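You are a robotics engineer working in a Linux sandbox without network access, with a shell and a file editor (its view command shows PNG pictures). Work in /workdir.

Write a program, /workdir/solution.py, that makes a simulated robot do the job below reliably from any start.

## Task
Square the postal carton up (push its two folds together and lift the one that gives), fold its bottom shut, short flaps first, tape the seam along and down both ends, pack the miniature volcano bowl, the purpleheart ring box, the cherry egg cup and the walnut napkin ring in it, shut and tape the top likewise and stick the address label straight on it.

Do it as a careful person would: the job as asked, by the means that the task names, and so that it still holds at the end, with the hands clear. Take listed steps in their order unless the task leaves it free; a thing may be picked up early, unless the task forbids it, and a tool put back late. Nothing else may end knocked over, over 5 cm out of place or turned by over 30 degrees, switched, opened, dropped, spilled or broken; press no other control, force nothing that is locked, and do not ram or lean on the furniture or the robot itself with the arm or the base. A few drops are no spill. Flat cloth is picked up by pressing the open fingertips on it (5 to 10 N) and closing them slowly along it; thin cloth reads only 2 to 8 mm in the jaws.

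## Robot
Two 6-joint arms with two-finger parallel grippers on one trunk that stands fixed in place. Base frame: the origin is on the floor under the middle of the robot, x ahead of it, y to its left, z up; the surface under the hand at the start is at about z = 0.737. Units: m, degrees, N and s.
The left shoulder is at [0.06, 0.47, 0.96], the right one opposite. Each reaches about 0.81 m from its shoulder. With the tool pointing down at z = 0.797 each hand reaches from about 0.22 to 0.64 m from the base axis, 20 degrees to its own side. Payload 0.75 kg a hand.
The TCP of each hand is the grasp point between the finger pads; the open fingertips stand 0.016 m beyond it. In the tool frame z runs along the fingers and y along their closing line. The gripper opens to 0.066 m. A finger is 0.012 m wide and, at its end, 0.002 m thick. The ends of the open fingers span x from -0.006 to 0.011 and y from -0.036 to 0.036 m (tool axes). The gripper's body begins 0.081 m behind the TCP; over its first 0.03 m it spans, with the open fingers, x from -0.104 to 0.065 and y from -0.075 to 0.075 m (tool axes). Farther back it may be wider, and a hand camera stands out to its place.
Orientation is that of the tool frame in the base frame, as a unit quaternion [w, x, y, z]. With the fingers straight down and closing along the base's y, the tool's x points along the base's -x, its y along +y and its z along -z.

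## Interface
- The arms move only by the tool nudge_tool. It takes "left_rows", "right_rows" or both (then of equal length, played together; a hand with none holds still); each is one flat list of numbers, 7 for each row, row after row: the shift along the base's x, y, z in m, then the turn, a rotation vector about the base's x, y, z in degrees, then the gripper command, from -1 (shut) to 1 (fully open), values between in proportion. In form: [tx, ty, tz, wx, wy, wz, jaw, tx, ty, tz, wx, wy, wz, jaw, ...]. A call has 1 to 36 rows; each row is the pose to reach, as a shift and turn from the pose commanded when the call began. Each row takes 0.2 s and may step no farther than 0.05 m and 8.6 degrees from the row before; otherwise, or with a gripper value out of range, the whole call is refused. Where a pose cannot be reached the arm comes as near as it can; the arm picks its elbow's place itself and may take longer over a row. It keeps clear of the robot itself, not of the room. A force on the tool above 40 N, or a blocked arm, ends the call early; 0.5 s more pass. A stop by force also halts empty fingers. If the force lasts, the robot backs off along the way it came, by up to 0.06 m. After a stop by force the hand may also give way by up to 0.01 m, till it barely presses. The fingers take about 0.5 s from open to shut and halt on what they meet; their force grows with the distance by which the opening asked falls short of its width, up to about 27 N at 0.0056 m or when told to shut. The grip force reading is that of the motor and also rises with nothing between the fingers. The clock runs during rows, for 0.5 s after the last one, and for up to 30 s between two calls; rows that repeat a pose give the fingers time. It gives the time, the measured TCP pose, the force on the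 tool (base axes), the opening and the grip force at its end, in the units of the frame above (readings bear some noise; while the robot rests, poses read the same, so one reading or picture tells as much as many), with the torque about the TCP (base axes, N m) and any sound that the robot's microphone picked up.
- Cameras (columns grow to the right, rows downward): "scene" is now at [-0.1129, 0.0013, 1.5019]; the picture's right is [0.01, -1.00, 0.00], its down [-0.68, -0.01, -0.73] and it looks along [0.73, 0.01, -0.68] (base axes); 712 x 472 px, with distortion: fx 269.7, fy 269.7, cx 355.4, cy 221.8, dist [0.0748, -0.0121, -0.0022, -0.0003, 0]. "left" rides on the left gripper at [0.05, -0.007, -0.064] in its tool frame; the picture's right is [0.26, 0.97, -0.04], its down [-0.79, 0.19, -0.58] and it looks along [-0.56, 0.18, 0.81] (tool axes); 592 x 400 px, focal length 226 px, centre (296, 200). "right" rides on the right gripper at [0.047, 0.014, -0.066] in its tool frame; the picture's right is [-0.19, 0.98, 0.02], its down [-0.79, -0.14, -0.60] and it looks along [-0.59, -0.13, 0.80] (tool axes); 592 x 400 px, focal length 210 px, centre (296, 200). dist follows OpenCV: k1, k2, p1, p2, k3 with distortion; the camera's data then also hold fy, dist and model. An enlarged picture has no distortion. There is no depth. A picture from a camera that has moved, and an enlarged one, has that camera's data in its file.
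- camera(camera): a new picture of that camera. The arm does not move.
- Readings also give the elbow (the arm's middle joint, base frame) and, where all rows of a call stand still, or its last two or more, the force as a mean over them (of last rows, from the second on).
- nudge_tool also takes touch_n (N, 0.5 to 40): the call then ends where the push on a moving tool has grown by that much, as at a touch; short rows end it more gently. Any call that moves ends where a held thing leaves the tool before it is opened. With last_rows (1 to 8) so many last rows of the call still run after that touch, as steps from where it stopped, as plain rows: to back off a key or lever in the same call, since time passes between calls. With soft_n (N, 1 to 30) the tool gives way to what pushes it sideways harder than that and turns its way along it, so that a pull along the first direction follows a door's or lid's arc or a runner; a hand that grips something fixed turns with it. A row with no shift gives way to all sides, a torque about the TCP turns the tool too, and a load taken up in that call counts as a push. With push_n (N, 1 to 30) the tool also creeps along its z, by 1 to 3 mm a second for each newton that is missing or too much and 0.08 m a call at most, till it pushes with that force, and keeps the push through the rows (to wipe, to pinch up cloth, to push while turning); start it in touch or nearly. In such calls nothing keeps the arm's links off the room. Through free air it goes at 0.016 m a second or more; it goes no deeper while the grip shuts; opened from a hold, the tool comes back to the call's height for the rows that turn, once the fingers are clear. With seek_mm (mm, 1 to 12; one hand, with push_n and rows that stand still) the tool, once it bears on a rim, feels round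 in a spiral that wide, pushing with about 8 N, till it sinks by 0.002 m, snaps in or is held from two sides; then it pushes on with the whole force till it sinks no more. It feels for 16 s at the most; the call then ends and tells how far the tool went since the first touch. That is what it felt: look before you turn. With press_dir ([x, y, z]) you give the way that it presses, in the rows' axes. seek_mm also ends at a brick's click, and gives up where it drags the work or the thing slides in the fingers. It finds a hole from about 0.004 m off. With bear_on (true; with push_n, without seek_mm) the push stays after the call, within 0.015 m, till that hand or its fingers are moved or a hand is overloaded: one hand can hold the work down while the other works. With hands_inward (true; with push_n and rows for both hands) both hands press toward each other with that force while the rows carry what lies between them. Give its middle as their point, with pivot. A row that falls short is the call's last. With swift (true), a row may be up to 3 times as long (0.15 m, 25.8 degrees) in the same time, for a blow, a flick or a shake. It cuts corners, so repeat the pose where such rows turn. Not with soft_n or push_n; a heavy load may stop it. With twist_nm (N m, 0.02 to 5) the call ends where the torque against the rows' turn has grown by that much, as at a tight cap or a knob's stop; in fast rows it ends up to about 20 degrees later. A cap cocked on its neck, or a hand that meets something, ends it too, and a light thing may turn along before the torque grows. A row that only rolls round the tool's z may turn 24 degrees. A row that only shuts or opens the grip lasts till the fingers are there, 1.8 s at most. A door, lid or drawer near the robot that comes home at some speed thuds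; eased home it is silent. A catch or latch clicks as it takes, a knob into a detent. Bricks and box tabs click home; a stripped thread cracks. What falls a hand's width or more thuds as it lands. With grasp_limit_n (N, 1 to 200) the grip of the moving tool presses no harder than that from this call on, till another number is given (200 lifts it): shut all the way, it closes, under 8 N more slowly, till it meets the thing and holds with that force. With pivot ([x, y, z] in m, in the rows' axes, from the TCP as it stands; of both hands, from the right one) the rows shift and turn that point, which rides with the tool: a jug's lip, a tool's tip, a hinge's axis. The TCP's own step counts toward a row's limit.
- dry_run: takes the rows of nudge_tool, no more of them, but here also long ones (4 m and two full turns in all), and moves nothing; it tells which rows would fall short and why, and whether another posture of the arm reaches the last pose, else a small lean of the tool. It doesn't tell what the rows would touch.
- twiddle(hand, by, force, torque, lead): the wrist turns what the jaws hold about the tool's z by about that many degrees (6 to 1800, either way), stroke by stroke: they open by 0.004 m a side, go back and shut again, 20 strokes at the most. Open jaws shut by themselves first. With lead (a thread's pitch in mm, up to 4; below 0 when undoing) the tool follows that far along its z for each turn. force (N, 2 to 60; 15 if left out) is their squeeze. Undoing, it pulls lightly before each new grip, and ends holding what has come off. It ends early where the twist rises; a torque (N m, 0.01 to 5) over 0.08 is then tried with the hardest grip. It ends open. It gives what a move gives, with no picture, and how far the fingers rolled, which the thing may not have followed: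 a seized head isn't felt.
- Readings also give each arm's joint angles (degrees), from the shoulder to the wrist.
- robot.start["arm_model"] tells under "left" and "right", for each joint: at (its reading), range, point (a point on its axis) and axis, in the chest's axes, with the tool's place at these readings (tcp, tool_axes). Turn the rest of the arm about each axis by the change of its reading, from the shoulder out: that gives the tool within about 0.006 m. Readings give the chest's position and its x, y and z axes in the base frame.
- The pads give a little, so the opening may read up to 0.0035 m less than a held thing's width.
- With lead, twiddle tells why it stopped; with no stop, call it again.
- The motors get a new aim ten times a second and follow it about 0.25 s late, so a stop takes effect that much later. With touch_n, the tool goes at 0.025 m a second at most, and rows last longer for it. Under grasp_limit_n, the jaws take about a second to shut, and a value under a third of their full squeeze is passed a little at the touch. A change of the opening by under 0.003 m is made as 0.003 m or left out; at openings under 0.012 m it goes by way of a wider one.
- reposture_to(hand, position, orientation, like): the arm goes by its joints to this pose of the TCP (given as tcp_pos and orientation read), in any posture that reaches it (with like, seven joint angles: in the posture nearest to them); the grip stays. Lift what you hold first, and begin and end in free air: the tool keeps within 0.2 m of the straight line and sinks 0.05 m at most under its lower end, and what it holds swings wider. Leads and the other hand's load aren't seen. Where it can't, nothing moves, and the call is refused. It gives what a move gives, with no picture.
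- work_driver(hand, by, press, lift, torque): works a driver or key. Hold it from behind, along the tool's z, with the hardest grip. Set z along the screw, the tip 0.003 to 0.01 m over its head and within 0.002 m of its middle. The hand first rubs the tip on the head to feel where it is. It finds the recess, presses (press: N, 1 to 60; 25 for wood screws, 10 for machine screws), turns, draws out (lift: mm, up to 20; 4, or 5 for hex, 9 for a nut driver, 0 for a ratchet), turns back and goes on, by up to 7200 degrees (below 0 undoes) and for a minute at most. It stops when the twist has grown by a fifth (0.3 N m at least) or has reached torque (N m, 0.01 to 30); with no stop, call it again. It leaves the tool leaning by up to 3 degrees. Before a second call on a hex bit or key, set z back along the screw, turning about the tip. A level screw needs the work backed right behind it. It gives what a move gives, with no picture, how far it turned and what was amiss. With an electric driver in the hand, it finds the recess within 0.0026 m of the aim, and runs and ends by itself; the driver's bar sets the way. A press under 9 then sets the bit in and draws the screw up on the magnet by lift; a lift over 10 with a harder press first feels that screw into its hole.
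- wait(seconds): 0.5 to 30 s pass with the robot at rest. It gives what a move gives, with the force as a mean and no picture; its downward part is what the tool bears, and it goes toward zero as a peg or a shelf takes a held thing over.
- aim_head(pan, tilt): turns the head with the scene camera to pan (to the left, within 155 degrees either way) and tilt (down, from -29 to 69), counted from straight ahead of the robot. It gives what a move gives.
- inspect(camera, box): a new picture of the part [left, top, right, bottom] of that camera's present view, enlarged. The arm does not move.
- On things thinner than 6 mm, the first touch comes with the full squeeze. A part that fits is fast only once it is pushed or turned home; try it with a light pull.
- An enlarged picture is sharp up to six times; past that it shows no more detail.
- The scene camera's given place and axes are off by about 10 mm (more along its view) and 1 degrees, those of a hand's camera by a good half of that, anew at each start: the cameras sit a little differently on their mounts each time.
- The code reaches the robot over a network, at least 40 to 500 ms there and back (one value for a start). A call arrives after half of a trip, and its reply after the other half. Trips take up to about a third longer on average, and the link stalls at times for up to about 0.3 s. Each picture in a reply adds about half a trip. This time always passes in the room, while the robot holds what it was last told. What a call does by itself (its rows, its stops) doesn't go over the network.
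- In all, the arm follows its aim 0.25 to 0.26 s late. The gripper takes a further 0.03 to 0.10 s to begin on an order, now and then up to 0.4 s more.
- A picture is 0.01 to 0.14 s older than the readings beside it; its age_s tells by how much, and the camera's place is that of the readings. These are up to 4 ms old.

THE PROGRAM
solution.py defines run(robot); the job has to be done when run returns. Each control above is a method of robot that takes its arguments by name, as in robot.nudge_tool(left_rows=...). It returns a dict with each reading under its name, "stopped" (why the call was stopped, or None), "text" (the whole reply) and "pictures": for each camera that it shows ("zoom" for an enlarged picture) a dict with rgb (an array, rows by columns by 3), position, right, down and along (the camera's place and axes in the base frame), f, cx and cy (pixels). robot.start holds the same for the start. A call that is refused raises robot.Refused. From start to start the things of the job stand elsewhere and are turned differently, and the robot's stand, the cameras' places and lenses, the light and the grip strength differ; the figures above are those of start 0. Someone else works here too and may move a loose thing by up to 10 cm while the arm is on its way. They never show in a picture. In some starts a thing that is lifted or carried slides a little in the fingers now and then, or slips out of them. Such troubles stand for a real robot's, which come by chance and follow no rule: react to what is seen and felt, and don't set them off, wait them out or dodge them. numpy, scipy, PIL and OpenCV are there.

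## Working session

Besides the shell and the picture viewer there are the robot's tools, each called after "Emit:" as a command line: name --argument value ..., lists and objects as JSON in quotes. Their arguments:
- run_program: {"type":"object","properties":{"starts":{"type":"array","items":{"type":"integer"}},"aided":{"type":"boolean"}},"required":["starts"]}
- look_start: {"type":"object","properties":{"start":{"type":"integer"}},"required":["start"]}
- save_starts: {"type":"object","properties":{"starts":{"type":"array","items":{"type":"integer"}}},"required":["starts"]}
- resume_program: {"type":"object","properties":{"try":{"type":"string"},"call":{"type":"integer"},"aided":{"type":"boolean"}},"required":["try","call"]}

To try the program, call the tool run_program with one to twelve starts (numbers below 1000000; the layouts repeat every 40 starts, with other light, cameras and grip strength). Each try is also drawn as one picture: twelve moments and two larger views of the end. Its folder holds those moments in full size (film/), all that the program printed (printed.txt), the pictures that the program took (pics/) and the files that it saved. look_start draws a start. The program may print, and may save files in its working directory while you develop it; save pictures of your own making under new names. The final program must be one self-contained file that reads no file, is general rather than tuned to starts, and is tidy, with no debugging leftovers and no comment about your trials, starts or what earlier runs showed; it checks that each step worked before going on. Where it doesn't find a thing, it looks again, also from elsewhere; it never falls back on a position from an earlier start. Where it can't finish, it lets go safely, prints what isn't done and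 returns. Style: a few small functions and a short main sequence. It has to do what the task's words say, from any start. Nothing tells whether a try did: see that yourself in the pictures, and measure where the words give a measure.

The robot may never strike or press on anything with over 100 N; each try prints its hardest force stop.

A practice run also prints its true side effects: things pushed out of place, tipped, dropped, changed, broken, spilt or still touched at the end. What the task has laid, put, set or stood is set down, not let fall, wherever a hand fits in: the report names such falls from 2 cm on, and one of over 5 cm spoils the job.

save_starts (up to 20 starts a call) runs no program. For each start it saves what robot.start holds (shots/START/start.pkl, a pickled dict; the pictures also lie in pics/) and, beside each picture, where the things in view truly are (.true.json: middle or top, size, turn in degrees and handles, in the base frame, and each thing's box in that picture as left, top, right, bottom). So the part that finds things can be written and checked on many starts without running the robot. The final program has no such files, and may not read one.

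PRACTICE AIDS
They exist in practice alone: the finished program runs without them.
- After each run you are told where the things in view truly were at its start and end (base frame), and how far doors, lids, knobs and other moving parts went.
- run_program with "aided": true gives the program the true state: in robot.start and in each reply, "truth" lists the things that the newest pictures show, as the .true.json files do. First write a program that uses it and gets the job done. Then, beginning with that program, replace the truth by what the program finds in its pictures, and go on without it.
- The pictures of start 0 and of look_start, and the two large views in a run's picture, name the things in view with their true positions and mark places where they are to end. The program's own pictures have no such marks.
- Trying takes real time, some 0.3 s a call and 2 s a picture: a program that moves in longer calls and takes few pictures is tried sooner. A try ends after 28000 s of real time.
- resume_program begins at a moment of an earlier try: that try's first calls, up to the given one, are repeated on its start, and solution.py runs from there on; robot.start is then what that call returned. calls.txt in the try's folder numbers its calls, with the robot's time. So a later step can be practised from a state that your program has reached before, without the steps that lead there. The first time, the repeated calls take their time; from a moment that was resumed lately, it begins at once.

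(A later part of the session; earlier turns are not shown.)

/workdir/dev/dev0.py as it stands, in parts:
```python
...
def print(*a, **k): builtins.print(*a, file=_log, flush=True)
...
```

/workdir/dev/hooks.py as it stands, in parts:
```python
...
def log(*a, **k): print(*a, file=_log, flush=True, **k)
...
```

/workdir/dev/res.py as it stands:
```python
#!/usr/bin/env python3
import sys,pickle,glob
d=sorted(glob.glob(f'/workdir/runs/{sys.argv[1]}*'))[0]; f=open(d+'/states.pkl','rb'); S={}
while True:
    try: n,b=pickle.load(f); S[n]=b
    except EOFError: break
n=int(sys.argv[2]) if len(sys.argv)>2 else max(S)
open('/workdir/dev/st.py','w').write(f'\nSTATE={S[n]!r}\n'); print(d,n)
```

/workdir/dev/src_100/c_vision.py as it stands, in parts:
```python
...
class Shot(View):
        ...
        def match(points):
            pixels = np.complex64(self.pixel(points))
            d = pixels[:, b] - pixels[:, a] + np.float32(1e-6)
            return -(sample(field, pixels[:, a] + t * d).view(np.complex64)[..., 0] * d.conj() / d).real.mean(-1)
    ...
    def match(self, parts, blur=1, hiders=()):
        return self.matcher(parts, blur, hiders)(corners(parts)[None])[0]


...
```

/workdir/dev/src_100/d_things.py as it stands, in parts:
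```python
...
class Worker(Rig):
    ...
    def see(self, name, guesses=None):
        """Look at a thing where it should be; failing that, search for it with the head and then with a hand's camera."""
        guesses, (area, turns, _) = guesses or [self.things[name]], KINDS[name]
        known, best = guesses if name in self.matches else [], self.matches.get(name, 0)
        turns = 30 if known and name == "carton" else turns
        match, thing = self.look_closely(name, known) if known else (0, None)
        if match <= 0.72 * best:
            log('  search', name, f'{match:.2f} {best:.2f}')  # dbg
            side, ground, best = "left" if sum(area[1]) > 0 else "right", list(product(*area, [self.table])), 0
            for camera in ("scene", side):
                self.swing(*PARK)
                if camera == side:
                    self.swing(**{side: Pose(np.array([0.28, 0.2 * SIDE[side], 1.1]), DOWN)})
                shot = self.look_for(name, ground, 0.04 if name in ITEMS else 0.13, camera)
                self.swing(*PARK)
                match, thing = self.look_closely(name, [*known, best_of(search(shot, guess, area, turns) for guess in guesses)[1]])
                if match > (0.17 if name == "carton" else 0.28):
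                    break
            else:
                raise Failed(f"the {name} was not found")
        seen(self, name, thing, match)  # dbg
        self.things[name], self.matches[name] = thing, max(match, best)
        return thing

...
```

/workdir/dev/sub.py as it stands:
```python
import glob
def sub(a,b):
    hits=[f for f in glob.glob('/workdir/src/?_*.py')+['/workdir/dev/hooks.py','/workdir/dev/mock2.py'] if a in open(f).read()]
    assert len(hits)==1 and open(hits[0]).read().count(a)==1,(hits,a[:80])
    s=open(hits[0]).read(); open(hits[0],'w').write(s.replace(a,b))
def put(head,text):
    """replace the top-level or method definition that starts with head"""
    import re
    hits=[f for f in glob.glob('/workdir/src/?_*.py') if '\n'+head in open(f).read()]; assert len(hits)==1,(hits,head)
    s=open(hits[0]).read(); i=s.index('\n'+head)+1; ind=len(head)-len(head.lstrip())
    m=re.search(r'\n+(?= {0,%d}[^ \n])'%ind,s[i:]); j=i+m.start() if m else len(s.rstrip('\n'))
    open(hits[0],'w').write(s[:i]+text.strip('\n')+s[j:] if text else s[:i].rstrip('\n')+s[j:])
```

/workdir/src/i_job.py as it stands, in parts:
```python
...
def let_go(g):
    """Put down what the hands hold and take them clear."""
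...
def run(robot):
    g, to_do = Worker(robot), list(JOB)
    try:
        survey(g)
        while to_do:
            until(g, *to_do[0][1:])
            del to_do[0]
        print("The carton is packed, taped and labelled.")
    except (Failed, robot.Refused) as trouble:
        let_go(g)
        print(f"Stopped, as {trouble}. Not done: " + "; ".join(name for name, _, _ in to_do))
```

```bash
cd /workdir && for d in runs/102_start*; do echo $d; grep -h -E " (rest|fork|square|over):|FAILED|stopped| ! " $d/log.txt | cut -c1-170; done; sed -n '18,57p' runs/101_start100/log.txt | cut -c1-170
```

```text
runs/102_start100
  202 rest: 402 -145 751 yaw -91 tilt 1 a 30  | l 6 1 4 F 4 -1 -1 g 66 | r 1 -0 -0 F 6 -0 -0 g 66
  204 fork: 404 -146 752 yaw -90 tilt 2 a 81  | l 6 1 4 F 2 0 3 g 66 | r 1 4 4 F -3 -5 1 g 66
  206 square: 404 -145 752 yaw -90 tilt 2 a 99  | l 7 2 4 F -1 5 6 g 66 | r -0 5 4 F -3 -3 17 g 66
  210 over: 411 -157 749 yaw -91 tilt 0 a 135  | l -1 1 -3 F 4 -4 -3 g 66 | r 5 -8 7 F -8 -12 22 g 66
runs/102_start109
  250 rest: 361 -168 739 yaw -84 tilt 1 a 30  | l 7 2 6 F 0 -0 0 g 66 | r -0 1 -1 F 6 1 -1 g 66
  252 fork: 362 -169 740 yaw -83 tilt 2 a 81  | l 7 2 6 F 1 1 2 g 66 | r 1 4 4 F -4 -5 1 g 66
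  254 square: 362 -168 741 yaw -84 tilt 2 a 100  | l 7 2 6 F -4 10 13 g 65 | r 1 6 3 F -3 -2 18 g 66
  258 over: 368 -175 737 yaw -84 tilt 0 a 135  | l 0 3 -2 F 2 -3 -3 g 66 | r 5 -4 6 F -5 -7 18 g 66
runs/102_start133
  ! 196 stopped in row 18 (right hand): the force on the tool passed its limit at 40 N (the readings are from after the stop)
  199 FAILED a move was cut short @1094: 388 -88 740 yaw -87 tilt 0 a 2  | l 1 1 0 F -4 2 -1 g 20 | r -1 -0 0 F -3 -2 -1 g 20
  251 FAILED the volcano bowl is not in the hand @1091: 381 -84 740 yaw -83 tilt 0 a 2  | l -0 1 -1 F 1 -0 1 g 0
  331 rest: 355 -82 742 yaw -83 tilt 1 a 29  | l 3 2 3 F 0 1 2 g 66 | r 0 2 1 F 4 3 -1 g 66
  333 fork: 359 -82 743 yaw -83 tilt 2 a 82  | l 3 2 2 F -2 3 3 g 66 | r -1 3 4 F -5 -7 7 g 66
  335 square: 359 -82 743 yaw -83 tilt 2 a 99  | l 3 2 3 F -2 3 7 g 66 | r -2 4 3 F -3 -3 20 g 66
  339 over: 369 -89 740 yaw -81 tilt 0 a 135  | l 1 2 -1 F 4 -3 -2 g 66 | r 8 -5 8 F -6 -10 23 g 66
runs/102_start81
  204 rest: 360 -30 746 yaw -85 tilt 1 a 28  | l 3 5 2 F -1 9 10 g 66 | r 1 -1 -3 F 4 2 -0 g 66
  206 fork: 360 -31 748 yaw -85 tilt 2 a 80  | l 3 5 2 F -2 10 12 g 66 | r -2 5 4 F -4 -6 0 g 66
  208 square: 360 -30 748 yaw -85 tilt 2 a 97  | l 3 5 2 F -4 14 17 g 66 | r 0 5 5 F -2 -3 16 g 66
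  212 over: 369 -40 744 yaw -84 tilt 0 a 135  | l -1 1 0 F 3 -2 -1 g 66 | r 7 -1 8 F -3 -7 16 g 66
runs/102_start89
  208 rest: 357 -83 746 yaw -93 tilt 1 a 29  | l 4 2 3 F 2 -0 0 g 66 | r -1 0 -1 F 4 2 -1 g 66
  210 fork: 357 -84 749 yaw -93 tilt 1 a 80  | l 4 2 3 F 1 1 1 g 66 | r 2 3 5 F -3 -5 0 g 66
  212 square: 357 -83 748 yaw -93 tilt 2 a 97  | l 5 3 3 F -1 6 7 g 66 | r 2 1 4 F -1 -4 16 g 66
  216 over: 362 -90 744 yaw -93 tilt 0 a 135  | l -1 1 -1 F 4 -2 -2 g 66 | r 7 -3 6 F -4 -6 15 g 66
runs/102_start93
  191 FAILED the ring box was moved @1091: 370 -130 740 yaw -94 tilt 0 a -1 
  307 rest: 368 -79 742 yaw -78 tilt 1 a 30  | l 7 6 2 F -2 12 15 g 66 | r -0 -2 -2 F 5 2 -1 g 66
  309 fork: 370 -79 743 yaw -77 tilt 2 a 81  | l 7 6 2 F -4 14 15 g 66 | r 0 6 4 F -4 -6 1 g 66
  311 square: 370 -79 743 yaw -77 tilt 2 a 97  | l 7 6 2 F -4 16 16 g 66 | r -0 4 5 F -3 -4 18 g 66
  315 over: 381 -89 740 yaw -77 tilt 0 a 135  | l 0 1 1 F 3 -3 -3 g 66 | r 7 -4 7 F -6 -10 19 g 66
runs/102_start94
  190 rest: 416 -81 738 yaw -88 tilt 1 a 30  | l 4 4 8 F -1 5 9 g 66 | r 0 -1 -3 F 6 2 -1 g 66
  192 fork: 418 -82 739 yaw -87 tilt 2 a 82  | l 4 4 8 F -3 8 10 g 66 | r -0 6 3 F -5 -5 2 g 66
  194 square: 418 -82 739 yaw -87 tilt 2 a 99  | l 5 5 8 F -3 13 16 g 66 | r -2 7 3 F -4 -2 17 g 66
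  198 over: 430 -93 736 yaw -88 tilt 0 a 135  | l -3 1 -2 F 4 -2 -3 g 66 | r 8 -5 7 F -6 -9 18 g 66
runs/102_start96
  184 rest: 363 -118 752 yaw -87 tilt 1 a 28  | l -0 0 3 F 0 0 -1 g 66 | r -0 1 1 F 4 1 -0 g 66
  186 fork: 369 -116 753 yaw -87 tilt 2 a 81  | l 5 3 2 F -0 2 -1 g 65 | r -1 4 2 F -4 -6 2 g 66
  188 square: 370 -116 754 yaw -87 tilt 2 a 99  | l 7 3 3 F -3 7 9 g 65 | r -2 5 2 F -4 -3 18 g 66
  192 over: 379 -131 750 yaw -91 tilt 0 a 135 tb-6 | l 1 0 0 F 4 -2 -2 g 66 | r 4 -9 5 F -8 -13 22 g 66
== 0 square_up #0 call 128 t 200 cpu 23
  place 487 -220 -101 -> 380 -240 -90 bench 400 -125 748
  shift ring box left 316 0 748 -> 490 120 748 0 -84 -83 -70 -69 -69 -66 -62 -62 -61 -60 -59 -56 ease 100 100 -1.00
  136 grip: 319 5 766 yaw -161 tilt 0 z -1 37 tip 320 3 7 | l 1 4 -4 F -2 5 2 g 42
  141 put: 492 122 769 yaw -161 tilt 0 z 2 41 tip 493 120 10 | l 0 0 -1 F 2 -1 1 g 42
  slide 61 -35 -71 0
  147 carton 0.45 488 -220 -101 2 0 0 -0 -0 | e -4 -1 yaw -101 tilt 0 a 2 
  152 carton 0.56 393 -230 -89 2 0 -0 -0 0 | e ? yaw -89 tilt 0 a -1 
  place 393 -231 -89 -> 393 -231 -89 bench 400 -125 748
  153 napkin ring 0.82 426 57 9 | e -4 -3 yaw 46
  shift napkin ring left 426 57 748 -> 460 50 748 20 -86 -84 -78 -76 -74 -62 -58 -53 -48 -47 -43 -41 ease 100 87 -1.00
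  157 napkin ring 0.80 426 58 9 | e -4 -2 yaw 46
  160 grip: 429 62 763 yaw 45 tilt 0 z -1 30 tip 428 60 8 | l -1 2 -2 F -1 1 2 g 47
  165 put: 465 54 764 yaw 65 tilt 0 z 0 32 tip 464 52 9 | l 1 1 -1 F 0 -2 2 g 47
  169 napkin ring 0.80 461 51 29 | e -4 -3 yaw 65
  171 carton 0.50 393 -230 -89 2 -0 -0 -0 0 | e -4 -1 yaw -89 tilt 0 a 2 
  190 up -4 -0 force 27 span 0.347: 400 -143 749 yaw -89 tilt 0 a 8  | l 6 3 4 F -3 20 2 g 66 | r 3 13 2 F -2 -22 0 g 44
  192 span 0.352: 396 -145 754 yaw -89 tilt 2 a 31  | l 4 3 3 F -9 11 6 g 66 | r 1 5 1 F -1 -6 -2 g 43
  197 rest: 398 -146 751 yaw -90 tilt 1 a 30  | l 7 3 4 F 4 -4 -2 g 66 | r -0 1 -1 F 5 0 -1 g 66
  199 fork: 401 -147 756 yaw -88 tilt 1 a 78  | l 7 3 4 F 4 -3 -1 g 66 | r 4 3 9 F -5 -4 0 g 66
  201 square: 402 -145 756 yaw -87 tilt 6 a 85  | l 8 4 4 F -4 10 9 g 65 | r 20 -19 9 F -5 -18 22 g 67
  205 over: 402 29 749 yaw -90 tilt 0 a 40  | l -1 2 -2 F 4 -2 -2 g 66 | r 3 -2 -3 F -4 -4 2 g 66
  search carton 0.21 0.56
  211 carton 0.49 398 -35 -90 35 -0 -0 -0 -0 | e ? yaw -90 tilt 0 a -1 
== 0 square_up #1 call 211 t 379 cpu 50
  place 398 -48 -90 -> 380 -200 -90 bench 400 -125 748
  search napkin ring -0.00 0.83
  219 napkin ring 0.28 396 379 37 | e -61 222 yaw 56
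  slide 68 -18 -71 0
  221 carton 0.45 398 -35 -90 35 -0 0 0 -0 | e -4 -2 yaw -90 tilt 0 a 35 
  227 carton 0.50 385 -181 -93 4 0 0 0 -0 | e ? yaw -93 tilt 0 a -1 
  place 385 -181 -93 -> 385 -181 -93 bench 400 -125 748
  230 carton 0.49 385 -181 -93 4 0 0 -0 -0 | e -4 -1 yaw -93 tilt 0 a 4 
  251 up -4 -6 force 27 span 0.348: 398 -96 749 yaw -94 tilt 0 a 8  | l 5 1 3 F 0 18 4 g 66 | r 2 8 -0 F -3 -24 1 g 43
  253 span 0.348: 397 -96 749 yaw -93 tilt 0 a 38  | l 6 3 2 F -7 11 4 g 66 | r 1 7 -2 F -0 -4 -2 g 43
  258 rest: 395 -96 751 yaw -93 tilt 1 a 26  | l 4 3 4 F 2 -2 -1 g 66 | r 0 1 -2 F 4 2 -1 g 66
  260 fork: 397 -97 754 yaw -92 tilt 1 a 78  | l 4 3 3 F 1 0 -0 g 66 | r 5 1 6 F -5 -7 4 g 66
  262 square: 398 -96 754 yaw -91 tilt 3 a 92  | l 5 4 4 F -5 9 9 g 65 | r 10 -8 7 F -6 -12 21 g 66
  266 over: 403 -104 749 yaw -91 tilt 0 a 135  | l 0 2 -1 F 5 -2 -3 g 66 | r 6 -2 7 F -6 -8 17 g 66
  270 carton 0.48 391 -111 -91 92 -0 0 0 -0 | e ? yaw -91 tilt 0 a 92 
```

```bash
cd /workdir; python3 - <<'E'
import re,glob,collections
import numpy as np
good=collections.defaultdict(list); bad=collections.defaultdict(list)
for f in sorted(glob.glob('runs/09[1-9]_*/log.txt')+glob.glob('runs/10*_*/log.txt')+glob.glob('runs/08[7-9]_*/log.txt')):
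    prev=''
    for l in open(f):
        m=re.match(r'\s+(\d+) (egg cup|napkin ring|ring box|volcano bowl|tape gun|label feeder|screw rack) ([-\d.]+) .*\| e (-?\d+) (-?\d+)',l)
        if m:
            e=np.hypot(int(m[4]),int(m[5]))
            (good if e<25 or m[2] in('tape gun','label feeder') else bad)[m[2]].append((float(m[3]),f[5:-8],m[1]))
for k in good:
    v=sorted(good[k]); print(k,len(v),'median',v[len(v)//2][0],'lowest',v[:7])
    print('   bad',sorted(set((a,b) for a,b,c in bad[k]))[::-1][:10])
E
sed -n '/== 0 square_up #0/,/== 0 square_up #2/p' runs/102_start133/log.txt | cut -c1-190
```

```text
tape gun 325 median 0.75 lowest [(0.6, '091_start20', '223'), (0.6, '091_start20', '505'), (0.61, '089_start2', '265'), (0.61, '100_start46', '266'), (0.61, '100_start46', '607'), (0.62, '089_start2', '617'), (0.62, '091_start20', '104')]
   bad []
label feeder 206 median 0.82 lowest [(0.51, '091_start19', '659'), (0.57, '092_start66', '614'), (0.58, '092_start21', '646'), (0.59, '101_start81', '708'), (0.62, '101_start106', '677'), (0.63, '091_start19', '656'), (0.64, '091_start18', '691')]
   bad []
ring box 400 median 0.73 lowest [(0.44, '091_start20', '131'), (0.48, '091_start20', '450'), (0.49, '091_start20', '343'), (0.5, '091_start20', '366'), (0.52, '088_start10', '403'), (0.52, '091_start20', '385'), (0.52, '091_start20', '407')]
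   bad [(0.53, '089_start11'), (0.52, '089_start11'), (0.51, '089_start11'), (0.42, '089_start11'), (0.41, '089_start11'), (0.4, '089_start11'), (0.39, '089_start11')]
screw rack 80 median 0.59 lowest [(0.44, '089_start2', '114'), (0.46, '092_start23', '105'), (0.46, '097_start23', '105'), (0.47, '092_start11', '110'), (0.47, '096_start23', '104'), (0.48, '089_start11', '110'), (0.48, '096_start11', '110')]
   bad []
volcano bowl 307 median 0.51 lowest [(0.33, '088_start7', '448'), (0.34, '088_start7', '336'), (0.34, '088_start7', '355'), (0.34, '088_start7', '375'), (0.34, '088_start7', '412'), (0.34, '088_start7', '445'), (0.34, '089_start7', '373')]
   bad [(0.5, '102_start133'), (0.35, '088_start26'), (0.33, '088_start26'), (0.32, '088_start26'), (0.32, '088_start10'), (0.31, '088_start26'), (0.3, '088_start26'), (0.29, '088_start26'), (0.28, '088_start10'), (0.27, '088_start10')]
egg cup 395 median 0.77 lowest [(0.27, '088_start7', '378'), (0.27, '088_start7', '392'), (0.27, '088_start7', '394'), (0.27, '088_start7', '398'), (0.3, '088_start7', '373'), (0.51, '097_start11', '133'), (0.52, '089_start11', '124')]
   bad [(0.41, '091_start21'), (0.34, '091_start21'), (0.33, '091_start21'), (0.32, '091_start21')]
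napkin ring 371 median 0.75 lowest [(0.47, '100_start95', '424'), (0.49, '091_start20', '411'), (0.52, '091_start20', '342'), (0.52, '091_start20', '365'), (0.53, '091_start20', '384'), (0.53, '091_start20', '406'), (0.55, '096_start55', '134')]
   bad [(0.53, '100_start51'), (0.49, '091_start21'), (0.44, '089_start11'), (0.43, '097_start11'), (0.43, '089_start11'), (0.42, '096_start11'), (0.42, '092_start11'), (0.42, '089_start11'), (0.41, '091_start21'), (0.41, '089_start11')]
== 0 square_up #0 call 130 t 184 cpu 22
  place 361 -202 -94 -> 380 -160 -75 bench 400 -125 737
  shift volcano bowl left 261 102 737 -> 290 190 737 60 -75 -65 -62 -57 -55 -52 -33 -27 -23 -22 -21 -20 ease 100 76 -0.98
  search volcano bowl 0.43 0.65
  142 grip: 264 97 748 yaw -170 tilt 0 z 1 21 tip 265 100 5 | l -1 -2 -1 F -0 -1 2 g 44
  147 put: 294 190 749 yaw -110 tilt 1 z 2 22 tip 294 195 5 | l 2 1 -1 F 1 0 2 g 44
  151 volcano bowl 0.61 289 190 80 | e -5 -0 yaw -110
  shift napkin ring left 343 67 737 -> 280 80 737 0 -111 -109 -108 -108 -105 -105 -101 -92 -88 -74 -70 -58 ease 75 100 -1.00
  159 grip: 344 67 754 yaw 84 tilt 0 z 1 34 tip 344 70 7 | l -2 2 -2 F -4 4 3 g 43
  164 put: 282 79 755 yaw 83 tilt 0 z 1 34 tip 282 82 8 | l -1 2 -1 F -0 1 1 g 43
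  169 ring box 0.85 637 -96 -7 | e -6 1 yaw 65
  shift ring box right 637 -96 737 -> 330 140 737 0 -160 -126 -118 -115 -108 -107 ease 86 18 -0.77
  !! tight swing right 9
  search ring box 0.46 0.86
  !! tight swing right 13
  176 ring box 0.86 637 -96 -4 | e -6 1 yaw 65
  !! tight swing right 13
  180 grip: 641 -94 759 yaw 65 tilt 0 z 2 41 tip 640 -89 15 | r 1 5 3 F -2 -0 2 g 43
  187 put: 333 141 757 yaw 65 tilt 0 z 1 40 tip 333 146 18 | r 1 3 6 F -2 -8 3 g 43
  slide -4 -25 -97 0
  194 carton 0.50 361 -202 -94 2 0 -0 0 0 | e -4 3 yaw -94 tilt 0 a 2 
  ! 196 stopped in row 18 (right hand): the force on the tool passed its limit at 40 N (the readings are from after the stop)
  199 FAILED a move was cut short @1094: 388 -88 740 yaw -87 tilt 0 a 2  | l 1 1 0 F -4 2 -1 g 20 | r -1 -0 0 F -3 -2 -1 g 20
  207 carton 0.56 387 -160 -87 2 0 0 0 -0 | e ? yaw -87 tilt 0 a -1 
== 0 square_up #1 call 207 t 329 cpu 34
  place 387 -160 -87 -> 380 -160 -75 bench 400 -125 737
  shift ring box left 332 142 737 -> 470 170 737 -20 -139 -109 -108 ease 72 87 -1.00
  search ring box 0.61 0.86
  219 grip: 333 141 757 yaw 65 tilt 0 z 1 40 tip 333 143 10 | l -0 2 -2 F 0 0 3 g 43
  224 put: 471 168 759 yaw 45 tilt 0 z 3 42 tip 471 169 11 | l 0 1 -1 F 0 0 1 g 43
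  slide -4 -25 -97 0
  230 carton 0.48 387 -160 -87 2 0 -0 0 -0 | e -4 2 yaw -87 tilt 0 a 2 
  235 carton 0.55 386 -160 -87 2 0 0 -0 0 | e ? yaw -87 tilt 0 a -1 
  place 386 -160 -87 -> 380 -160 -75 bench 400 -125 737
  slide -4 -25 -97 0
  237 carton 0.48 386 -160 -87 2 0 0 -0 0 | e -5 2 yaw -87 tilt 0 a 2 
  242 carton 0.60 386 -157 -83 2 -0 0 0 -0 | e ? yaw -83 tilt 0 a -1 
  place 386 -157 -83 -> 360 -160 -83 bench 400 -125 737
  243 volcano bowl 0.61 289 190 78 | e -5 -0 yaw -110
  shift volcano bowl left 289 190 737 -> 280 200 737 0 -117 -94 ease 74 81 -1.00
  247 volcano bowl 0.50 288 193 82 | e -2 -29 yaw -110
  250 grip: 287 250 748 yaw -109 tilt 0 z 1 21 tip 287 188 4 | l -0 1 -1 F 1 -0 1 g 0
  251 FAILED the volcano bowl is not in the hand @1091: 381 -84 740 yaw -83 tilt 0 a 2  | l -0 1 -1 F 1 -0 1 g 0
  259 carton 0.60 386 -157 -83 2 -0 0 0 -0 | e ? yaw -83 tilt 0 a -1 
== 0 square_up #2 call 259 t 419 cpu 45
```

```bash
cd /workdir && cat src/g_tape.py
```

```text
ROLLER, NOSE, GRIP, TAIL = np.array([[0.141, -0.05, 0.029], [0.153, -0.05, 0], [-0.05, -0.017, 0.023], [-0.12, -0.017, 0.024]])
SIDES = [Pose(up * Z, turn(Y, -pitch) @ turn(X, roll)) for roll, pitch, up in ((0, 0, 0), (180, 4, 0.056), (-90, 20, 0.05), (90, 7, 0.045))]
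GUN = Tool(np.array([0.142, 0.036, 0.136]), np.array([0.085, -0.02, 0.085]), 4.4)
DROOP = turn((4, 1, 2.5), -4.8) @ turn(Y, -48) @ turn(X, 180)
HELD = Pose(GUN.tip - DROOP @ ROLLER, DROOP)


def on_gun(gun, droop, slip=0.0):
    """The right hand on the handle of the tape gun, which has its nose on the table and droops by an angle."""
    return Pose(gun.p + gun.R @ (NOSE + turn(Y, droop) @ (GRIP - slip * X - NOSE)), tool_axes(-Z, gun.R[:, 0]), SHUT)


def wrist_within(arm, pose, sign):
    """The pose with the wrist rolled one way round, and short of its stop."""
    q = arm.angles(pose)
    if q is None:
        raise Failed("the tape gun is out of reach")
    sign = sign or np.sign(q[6])
    q[6] = sign * min(sign * q[6] % 360, 173)
    return pose._replace(R=arm.pose(q).R), sign


def gun_way(arm, gun, slip=0.0):
    """The hand lifts the handle, and the gun droops in the fingers until the handle rests against the hand."""
    sign = wrist_within(arm, on_gun(gun, 0), 0)[1]
    way = [wrist_within(arm, on_gun(gun, droop, slip), sign)[0] for droop in (0, 12, 24, 36, 48)]
    return way + [above(way[-1], 0.04), above(way[0], 0.3)]


def topple_gun(g, gun):
    """Push the gun, which stands on its edge, over onto its plate."""
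    start, end = (tip_at(gun.p + gun.R @ (0.037, 0.009, z) + 0.03 * Z, tool_axes(slope(X, -75), -X), SHUT) for z in (0.09, 0))
    g.approach("tape gun", right=above(start, 0.1))
    g.right.move(start, end, above(end), step=0.01)


def turn_gun_over(g, gun):
    """Let the gun hang from the end of its handle, and lay it down the other way."""
    along, arm = unit(gun.R[:, 0] * (1, 1, 0)), g.right
    hands = [Pose(gun.p + gun.R @ TAIL, turn(Z, yaw) @ tool_axes(slope(along, pitch), along), SHUT) for pitch in (-90, -115, -65) for yaw in (0, 15)]
    grip, hanging = max(([hand, shifted(hand, 0.14 * along + 0.32 * Z)] for hand in hands), key=partial(ease, arm))
    way = [Pose((0.56, -0.45, g.table) + turn(Y, angle) @ (TAIL - NOSE), tool_axes(slope(X, -90 + angle / 3), -X), SHUT) for angle in range(90, -1, -10)]
    g.approach("tape gun", right=above(grip, 0.1)._replace(jaw=OPEN))
    arm.move(grip._replace(jaw=OPEN), grip, step=0.012, hold=3, grasp_limit_n=10)
    check_grip(arm, "tape gun", 0.012)
    arm.move(hanging, step=0.015)
    note(g, 'hanging', 'tape gun')  # dbg
    arm.swing(above(way[0], 0.05))
    arm.move(*way, way[-1]._replace(jaw=OPEN), step=0.012, hold=3)
    arm.move(above(arm.goal), grasp_limit_n=200)


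def recover_gun(g):
    """Find the gun that has slipped from the hand, on whichever side it lies, and get it onto its plate."""
    for _ in range(4):
        g.swing(*PARK)
        last = g.things["tape gun"]
        thing = g.see("tape gun", [last._replace(shape=partial(placed, rigid_shape("tape gun"), side), place=(*last.place[:2], yaw))
                                   for side in SIDES for yaw in (0, 180)])
        gun = moved(thing.shape.args[1], thing.pose.R, 0 * Z, thing.pose.p)
        log('  !! fallen gun', fmt(gun.p * 1000), fmt(gun.R[:, 2] * 100))  # dbg
        if gun.R[2, 2] > 0.5:
            return gun
        (topple_gun if gun.R[2, 2] > -0.5 else turn_gun_over)(g, gun)
    raise Failed("the tape gun lies on the wrong side")


def take_gun(g):
    gun = recover_gun(g) if g.gun_out else g.see("tape gun").pose
    if norm(gun.p - g.gun_home.p) > 0.04 and not g.gun_out:
        g.gun_home = gun
    way, arm = gun_way(g.right, gun), g.right
    g.approach("tape gun", right=above(way[0], 0.15)._replace(jaw=OPEN))
    arm.move(above(way[0], 0.045)._replace(jaw=0.6), free=True)
    arm.move(way[0]._replace(jaw=0.6), way[0], step=0.012, hold=3, grasp_limit_n=10)
    check_grip(arm, "tape gun", 0.012)
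    arm.tool, g.gun_out = GUN, True
    arm.move(*way[1:6], step=0.015, hold=5)
    arm.move(*way[5:], step=0.02, grasp_limit_n=200)
    g.swing(*PARK)


def put_gun(g):
    way, arm = gun_way(g.right, g.gun_home, 0.012)[::-1], g.right
    arm.move(PARK[1]._replace(jaw=SHUT))
    arm.swing(way[0])
    arm.move(*way[1:3], step=0.02)
    arm.tool = FINGERS
    arm.move(*way[3:], step=0.012, grasp_limit_n=10)
    arm.move(way[-1]._replace(jaw=0.6), hold=2, grasp_limit_n=200)
    arm.move(above(arm.goal, 0.15))
    g.gun_out = False
    note(g, 'gun back', 'tape gun')  # dbg


def tidy_up(g):
    if g.gun_out:
        take_gun(g)
        put_gun(g)


def on_lid(box, along, across, force=0.0):
    """Both left fingers on the shut flaps, so far toward the robot and to the right."""
    return tip_at(box.lid - along * box.seam - across * box.left + 0.006 * Z, tool_axes(slope(-box.left, -30), -Z), 0.6, -force * Z)


def see_shut(g, flaps):
    match, thing = g.look_closely("carton", [as_thing(g.carton._replace(flaps=flaps), g.table)])
    seen(g, 'carton', thing, match)  # dbg
    return as_carton(thing)


def hold_flaps(g):
    """Lay the left fingers across both long flaps, at the near end of the seam."""
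    on = partial(on_lid, g.carton, 0.065)
    g.left.swing(above(on(0.03), 0.085))
    g.left.move(above(on(0.03), 0.06), free=True)
    g.left.move(above(on(0.03), 0.035), on(0.014, 8), on(0.014, 12), step=0.008)
    box = see_shut(g, 4 * [88])
    if min(box.flaps[::2]) < 72:
        raise Failed("the long flaps did not stay down")
    g.hoped, g.carton = [box._replace(flaps=g.carton.flaps)], box._replace(flaps=LEVEL)


def hold_box(g):
    """Move the left fingers to the left flap, clear of the tape."""
    on = partial(on_lid, g.carton, 0.015, -0.056)
    g.left.move(above(g.left.goal, 0.02), above(on(), 0.018), step=0.015, free=True)
    g.left.move(on(), on(13), step=0.008)


class Taping:
    """Steers the roller of the held gun by sight. Places are (toward the robot, right, up) from the middle of the lid."""

    def __init__(self, g):
        self.g, self.arm, self.held, self.error = g, g.right, HELD, np.zeros(6)
        self.match, self.error = self.find(g.look(corners(self.model(*self.error)), 0.05))
        note_gun(self, self.match, True)  # dbg
        if self.match < 0.15 or norm(self.error[3:]) > 20:
            raise Failed("the tape gun hangs askew")
        self.adopt()
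        hold_flaps(g)
        self.box = g.carton

    def find(self, shot, hiders=()):
        return fit(shot, self.model, np.zeros(6), (0.003, 0.003, 0.003, 8, 8, 8), (16, 8, 4, 2, 1), hiders)

    def adopt(self):
        """Take the way in which the gun was last seen to sit in the hand as given."""
        gun, arm = self.gun(self.error), self.arm
        self.held, self.error, self.fix = Pose((gun.p - arm.p) @ arm.R, arm.R.T @ gun.R), np.zeros(6), np.zeros(3)
        arm.tool = GUN._replace(tip=self.held.p + self.held.R @ ROLLER)

    def gun(self, error):
        """The gun's pose, if the hand is off by a shift and the gun has turned in it about its own axes."""
        R = self.arm.R @ Rot.from_rotvec(self.held.R @ np.radians(error[3:])).as_matrix()
        return Pose(self.arm.p + error[:3] + R @ self.held.p, R @ self.held.R)

    def model(self, *error):
        return placed(rigid_shape("tape gun"), self.gun(error))

    def sight(self):
        """Look where the box is, and at which place the roller."""
        g, box = self.g, as_thing(self.g.carton, self.g.table)
        shot, hiders = g.look(corners([*self.model(*self.error), *box.parts[::3]]), 0.025), [corners(box.parts)]
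        found = [fit(shot, self.model, guess, (0.002, 0.002, 0.002, 5, 5, 2.5), hiders=hiders) for guess in (self.error, np.zeros(6))]
        match, self.error = best_of(found if best_of(found)[0] > 0.7 * self.match else [*found, self.find(shot, hiders)])
        x, y, yaw = fit(shot, lambda *place: box.model(*place, *box.place[3:]), box.place[:3], (0.004, 0.004, 2), hiders=self.model(*self.error))[1]
        g.carton, gun = g.carton._replace(centre=np.array([x, y, g.carton.centre[2]]), yaw=yaw), self.gun(self.error)
        note_gun(self, match, False)  # dbg
        if match < 0.5 * self.match or norm(g.carton.centre - self.box.centre) > 0.02:
            raise Failed("the tape gun or the box gave way")
        return (gun.p + gun.R @ ROLLER - g.carton.lid) @ axes(-g.carton.seam)

    def pose(self, place, tilt, push=NO_PUSH):
        """The hand's pose for a place of the roller. The gun leans toward the robot by the tilt, as far as the arm allows."""
        B = axes(-self.g.carton.seam)
        R = B @ turn(Y, tilt) @ np.column_stack([-Z, -X, Y]) @ turn(Y, max(0, tilt - 10) / 15) @ self.held.R.T
        pose = Pose(self.g.carton.lid + B @ (place + self.fix) - R @ self.arm.tool.tip, R, SHUT, B @ push)
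        return pose if 20 < tilt < 60 or ease(self.arm, [pose]) > 0.6 else self.pose(place, tilt + np.sign(40 - tilt), push)

    def go(self, *steps, step=0.006):
        self.arm.move(*(self.pose(*s) for s in steps), step=step)

    def correct(self, place, normal=NO_PUSH, gain=1.0):
        """Look how far the roller is from a place, and allow for that from now on.

        Along a normal it is the push that counts, and behind the box only the way to the side can be seen."""
        arm, miss = self.arm, (self.sight() - place) * (Y if max(place[::2]) < 0 else 1)
        lag = (arm.p - arm.goal.p + (arm.R - arm.goal.R) @ arm.tool.tip) @ axes(-self.g.carton.seam)
        self.fix += gain * (normal * ((lag + miss) @ normal) - miss)
        log('miss', fmt(miss * 1000), 'lag', fmt(lag * 1000), 'fix', fmt(self.fix * 1000))  # dbg
        if np.abs(self.fix).max() > 0.07:
            raise Failed("the tape gun does not follow the seam")
        return miss

    def aim(self, place, tilt):
        """Take the roller to a place in free air."""
        for _ in range(3):
            if norm(self.error[3:]) > 9:
                log('  adopt', fmt(self.error[3:]))  # dbg
                self.adopt()
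            self.go((place, tilt), step=0.015)
            if norm(self.correct(place, gain=0.8) / (2, 1, 2)) < 0.004:
                break

    def set_on(self, place, tilt, normal, drift):
        """Bring the roller up to the card, so far aside as it drifts when it is pressed on."""
        self.aim(place + 0.018 * normal, tilt)
        self.fix[1] -= drift
        self.go((place, tilt))

    def roll(self, start, end, tilt, normal, force, stride):
        """Press the roller on and roll it in strides. Where it strays or sticks it is set on anew, since dragging would twist the gun."""
        places, way, k, drift = np.linspace(start, end, int(np.ceil(norm(end - start) / stride)) + 1), unit(end - start), 0, 0.0
        for _ in range(7):
            self.set_on(places[k] - (0.008 * way if k else 0), tilt, normal, drift)
            free, first = self.fix + drift * Y, k
            for k in range(first, len(places)):
                self.go((places[k], tilt, force * (0.2 * way - normal)))
                miss = self.correct(places[k], normal, 0.7)
                astray = abs(miss[1]) > 0.006 or miss @ way < -0.012
                if astray:
                    break
            self.arm.move(shifted(self.arm.goal, axes(-self.g.carton.seam) @ normal * 0.012)._replace(push=NO_PUSH), step=0.006)
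            self.fix += normal * ((free - self.fix) @ normal) if not astray else free - self.fix
            if not astray:
                return
            k, drift = max(k - 1, 0), drift + np.clip(0.7 * miss[1], -0.004, 0.004) * (k == first)
        raise Failed("the tape gun does not follow the seam")


def tape(g):
    """Hold the long flaps down, roll tape up the far end, along the seam and down the near end, and cut it there."""
    def at(along, height):
        return np.array([along, 0.003 if along < 0 else 0.0015 if height > 0 else -0.0015, height])
    take_gun(g)
    t, end = Taping(g), LONG / 2 + BOARD + 0.012
    t.go((at(-0.14, 0.03) + 0.14 * Y, 6), step=0.02)
    t.aim(at(-0.14, 0.025), 6)
    t.roll(at(-end, -0.048), at(-end, -0.006), 6, -X, 4.5, 0.021)
    t.go((at(-end - 0.015, 0.028), 6))
    t.roll(at(-0.095, 0.012), at(-0.01, 0.012), 6, Z, 6.5, 0.03)
    hold_box(g)
    t.roll(at(-0.02, 0.012), at(0.098, 0.012), 6, Z, 6.5, 0.03)
    t.go((at(0.1, 0.026), 15), (at(0.11, 0.03), 60), (at(end + 0.025, 0.026), 84), step=0.012)
    g.left.move(g.left.goal._replace(push=g.left.goal.push - 4 * g.carton.seam))
    t.roll(at(end, -0.014), at(end, -0.052), 84, X, 5, 0.022)
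    t.go((at(end, -0.052), 59, -2 * X), (at(end, -0.052), 44, -2 * X), (at(end - 0.005, -0.052), 33, -2 * X))
    t.go((at(0.16, -0.05), 30), (at(0.16, 0.08), 30), step=0.015)
    g.left.move(g.left.goal._replace(push=-10 * Z), above(g.left.goal))
    put_gun(g)


def covered(shot, box, start, end, slack):
    """Whether a strip that is more orange than the card runs all the way between two places of the box, give or take some sideways."""
    line = box.lid + np.linspace(start, end, 12) @ [box.seam, Z]

    def orange(*offsets):
        return sample(shot.tone, shot.pixel(line[:, None] + np.outer(offsets, box.left))).mean(1) @ (0, 1, 1)
    marks = max((orange(c - 0.014, c - 0.008, c + 0.008, c + 0.014) - orange(c - 0.045, c - 0.035, c + 0.035, c + 0.045)
                 for c in np.linspace(-slack, slack, 9)), key=np.mean)
    log('  covered', fmt(marks * 100))  # dbg
    return np.sort(marks)[1] > 0.15


def taped(g):
    """Look at the seam and the near end with the head, and at the far end with the right hand's camera."""
    box, end = see_shut(g, LEVEL), LONG / 2 + BOARD
    shot = g.look(corners(g.things["carton"].parts[::3]), 0.02)
    if not (covered(shot, box, (0.098, 0), (-0.098, 0), 0.005) & covered(shot, box, (-end, -0.008), (-end, -0.045), 0.005)):
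        return False
    g.carton = box
    centre_box(g)
    box, side = g.carton, heading(g.carton.yaw - 35)
    g.right.swing(Pose(box.lid + end * box.seam + 0.055 * side + 0.04 * Z, tool_axes(slope(box.left, -78), side), OPEN))
    shot = g.look(box.lid + end * box.seam - 0.03 * Z, 0.09, "right")
    g.swing(*PARK)
    return covered(shot, box, (end, -0.018), (end, -0.036), 0.02)
```

```bash
cd /workdir && cat src/h_label.py; cat dev/b.sh
```

```text
NIP, BESIDE = 0.014, 0.032


def on_label(label, yaw, pitch, jaw, back=0.0):
    """The left fingers, one over the other, at the near edge of the label, or so far back from there."""
    along = label.R @ heading(yaw)
    return tip_at(label.p - (LABEL[0] / 2 - NIP) * label.R[:, 0] - back * along, tool_axes(slope(along, -pitch), np.cross(along, Z)), jaw)


def label_place(box):
    return Pose(box.lid + BESIDE * box.left + 0.001 * Z, axes(box.seam))


def see_label(g, length=LABEL[0]):
    """The match and the pose of the label, of which so long a part, from its far edge on, lies on the lid."""
    box, place = g.carton, label_place(g.carton)
    guess = Thing(lambda: [block((LABEL[0] - length) / 2 * X, np.diag([length, *LABEL[1:]]))], place.p[2], (*place.p[:2], box.yaw), (0.008, 0.008, 5))
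    shot = g.look(place.p, 0.1)
    shot.keep_white()
    match, found = fit(shot, guess.model, guess.place, guess.spread, (16, 8, 4, 2, 1))
    seen(g, 'label', guess._replace(place=found), match)  # dbg
    return match, guess._replace(place=found).pose


def take_label(g):
    """Pinch the label where it stands out from the feeder and peel it off; gives the angle at which the hand holds it."""
    label, solids = above(g.see("label feeder").pose, FEEDER), g.solids("label feeder")

    def mark(yaw):
        poses = on_label(label, yaw, 18, 0, 0.05), on_label(label, yaw, 18, 0)
        return min(0.8, ease(g.left, poses, solids), ease(g.left, [on_label(label_place(g.carton), yaw, 27, SHUT)])) - abs(yaw) / 100
    yaw = max(range(-25, 26, 5), key=mark)
    log('  label yaw', yaw, round(mark(yaw), 2))  # dbg
    on = partial(on_label, label, yaw, 18)
    g.approach("label feeder", above(on(0, 0.05), 0.1))
    g.left.move(on(0, 0.05), on(0, 0.025), step=0.02, free=True)
    g.left.move(on(0), above(on(SHUT), 0.003), step=0.008, hold=3)
    note(g, 'pinch', 'label')  # dbg
    g.left.move(*(above(on(SHUT, 0.3 * up), up) for up in (0.01, 0.1)), step=0.006)
    note(g, 'lifted', 'label')  # dbg
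    return yaw


def dab(g, label, along, force, up=0.0):
    return tip_at(label.p + along * label.R[:, 0] + up * Z, tool_axes(slope(g.carton.seam, -75), -g.carton.seam), 0.2, -force * Z)


def lay_label(g):
    """Lay the label beside the seam, set it straight by sight, and pin it with the right hand while the left lets go."""
    yaw, place = take_label(g), label_place(g.carton)
    on = partial(on_label, place, yaw)
    g.left.move(above(on(18, SHUT), 0.1), step=0.02, free=True)
    g.left.move(above(on(18, SHUT), 0.04), above(on(22, SHUT), 0.02), step=0.006)
    for _ in range(4):
        match, label = see_label(g, 0.06)
        if match < 0.2:
            raise Failed("the label is not in the hand")
        if norm(label.p - place.p) < 0.004 and norm(rotvec(label.R @ place.R.T)) < 1.5:
            break
        on = partial(on_label, moved(on.args[0], place.R @ label.R.T, label.p, place.p), yaw)
        g.left.move(above(on(22, SHUT), 0.035), above(on(22, SHUT), 0.02), step=0.004)
    g.left.move(above(on(27, SHUT), 0.009), step=0.004)
    g.right.swing(dab(g, label, 0.04, 0, 0.1))
    g.right.move(dab(g, label, 0.04, 0, 0.02), free=True)
    g.right.move(dab(g, label, 0.04, 0), dab(g, label, 0.04, 7), step=0.006)
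    note(g, 'pinned', 'label')  # dbg
    g.left.move(g.left.goal._replace(jaw=-0.8), hold=2)
    g.left.move(above(on(27, -0.8, 0.04), 0.011), step=0.004)
    g.left.move(above(shifted(on(27, -0.8, 0.06), 0.14 * g.carton.left)))
    g.right.move(above(g.right.goal))


def press_label(g):
    """Dab the label on all along; wiping would drag the box."""
    on = partial(dab, g, see_label(g)[1])
    g.right.swing(on(0.049, 0, 0.08))
    for along in np.linspace(0.049, -0.049, 7):
        g.right.move(on(along, 0, 0.012), free=True)
        g.right.move(on(along, 0), *3 * [on(along, 7)], on(along, 0, 0.012), step=0.006)
    g.right.move(above(g.right.goal))
    g.pressed = True


def labelled(g):
    match, label = see_label(g)
    return g.pressed and match > 0.3 and abs(label.R[:, 0] @ g.carton.left) < 0.09
#!/bin/bash
# usage: b.sh [STOP] [RUN CALL]   (dev build)   |  b.sh final
cd /workdir
if [ "$1" == final ]; then cat src/?_*.py | grep -v '# dbg$' > solution.py
else cat src/?_*.py dev/hooks.py > solution.py; echo "STOP = ${1:-99}" >> solution.py
 [ -n "$2" ] && { dev/res.py $2 $3; cat dev/st.py >> solution.py; }
fi
python3 -m py_compile solution.py
```

```bash
cd /workdir/dev && cat > t_x.py <<'E'
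from sub import *
sub("""            side, ground, best = "left" if sum(area[1]) > 0 else "right", list(product(*area, [self.table])), 0
""","""            side, ground = "left" if sum(area[1]) > 0 else "right", list(product(*area, [self.table]))
            least, best = 0.17 if name == "carton" else 0.28, 0.8 * best
""")
sub("""                if match > (0.17 if name == "carton" else 0.28):
                    break
            else:
                raise Failed""","""                known = [thing]
                if match > max(least, 0.6 * best):
                    break
            if match <= least:
                raise Failed""")
sub("""    except (Failed, robot.Refused) as trouble:
        let_go(g)
        print""","""    except Exception as trouble:
        let_go(g)
        print""")
E
python3 t_x.py; cd ..; dev/b.sh; dev/M.sh 2>&1 | tail -12; cat dev/M.sh
```

```text
10  !! near right carton 3 pack_one:925/put_in:906/pick:814
15  !! near left label feeder -3 tip_over:1245/carry_box:1213
15  !! near left screw rack 0 tip_over:1245/carry_box:1215
15  !! near left screw rack 4 pack_one:929/shift_item:871/pick:815
26  !! near left label feeder 4 3/make_room:1084/shift_item:871/pick:814
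26  !! near left label feeder -5 3/make_room:1084/shift_item:871/pick:815
28  !! near left label feeder -1 pack_one:929/shift_item:871/pick:815
28  !! near left label feeder -1 pack_one:929/shift_item:871/pick:819
28  !! near left label feeder -1 pack_one:929/shift_item:871/pick:822
#!/bin/bash
cd /workdir; echo ${@:-0 1 2 3 4 5 6 7 8 9 10 11 14 15 17 18 19 23 25 26 28} | tr ' ' '\n' | OMP_NUM_THREADS=1 xargs -P2 -I{} sh -c "python3 dev/mock2.py {} 2>&1 | grep -E '!!|ABORT|rror|FAIL|line ' | sed 's/^/{}/'"
```

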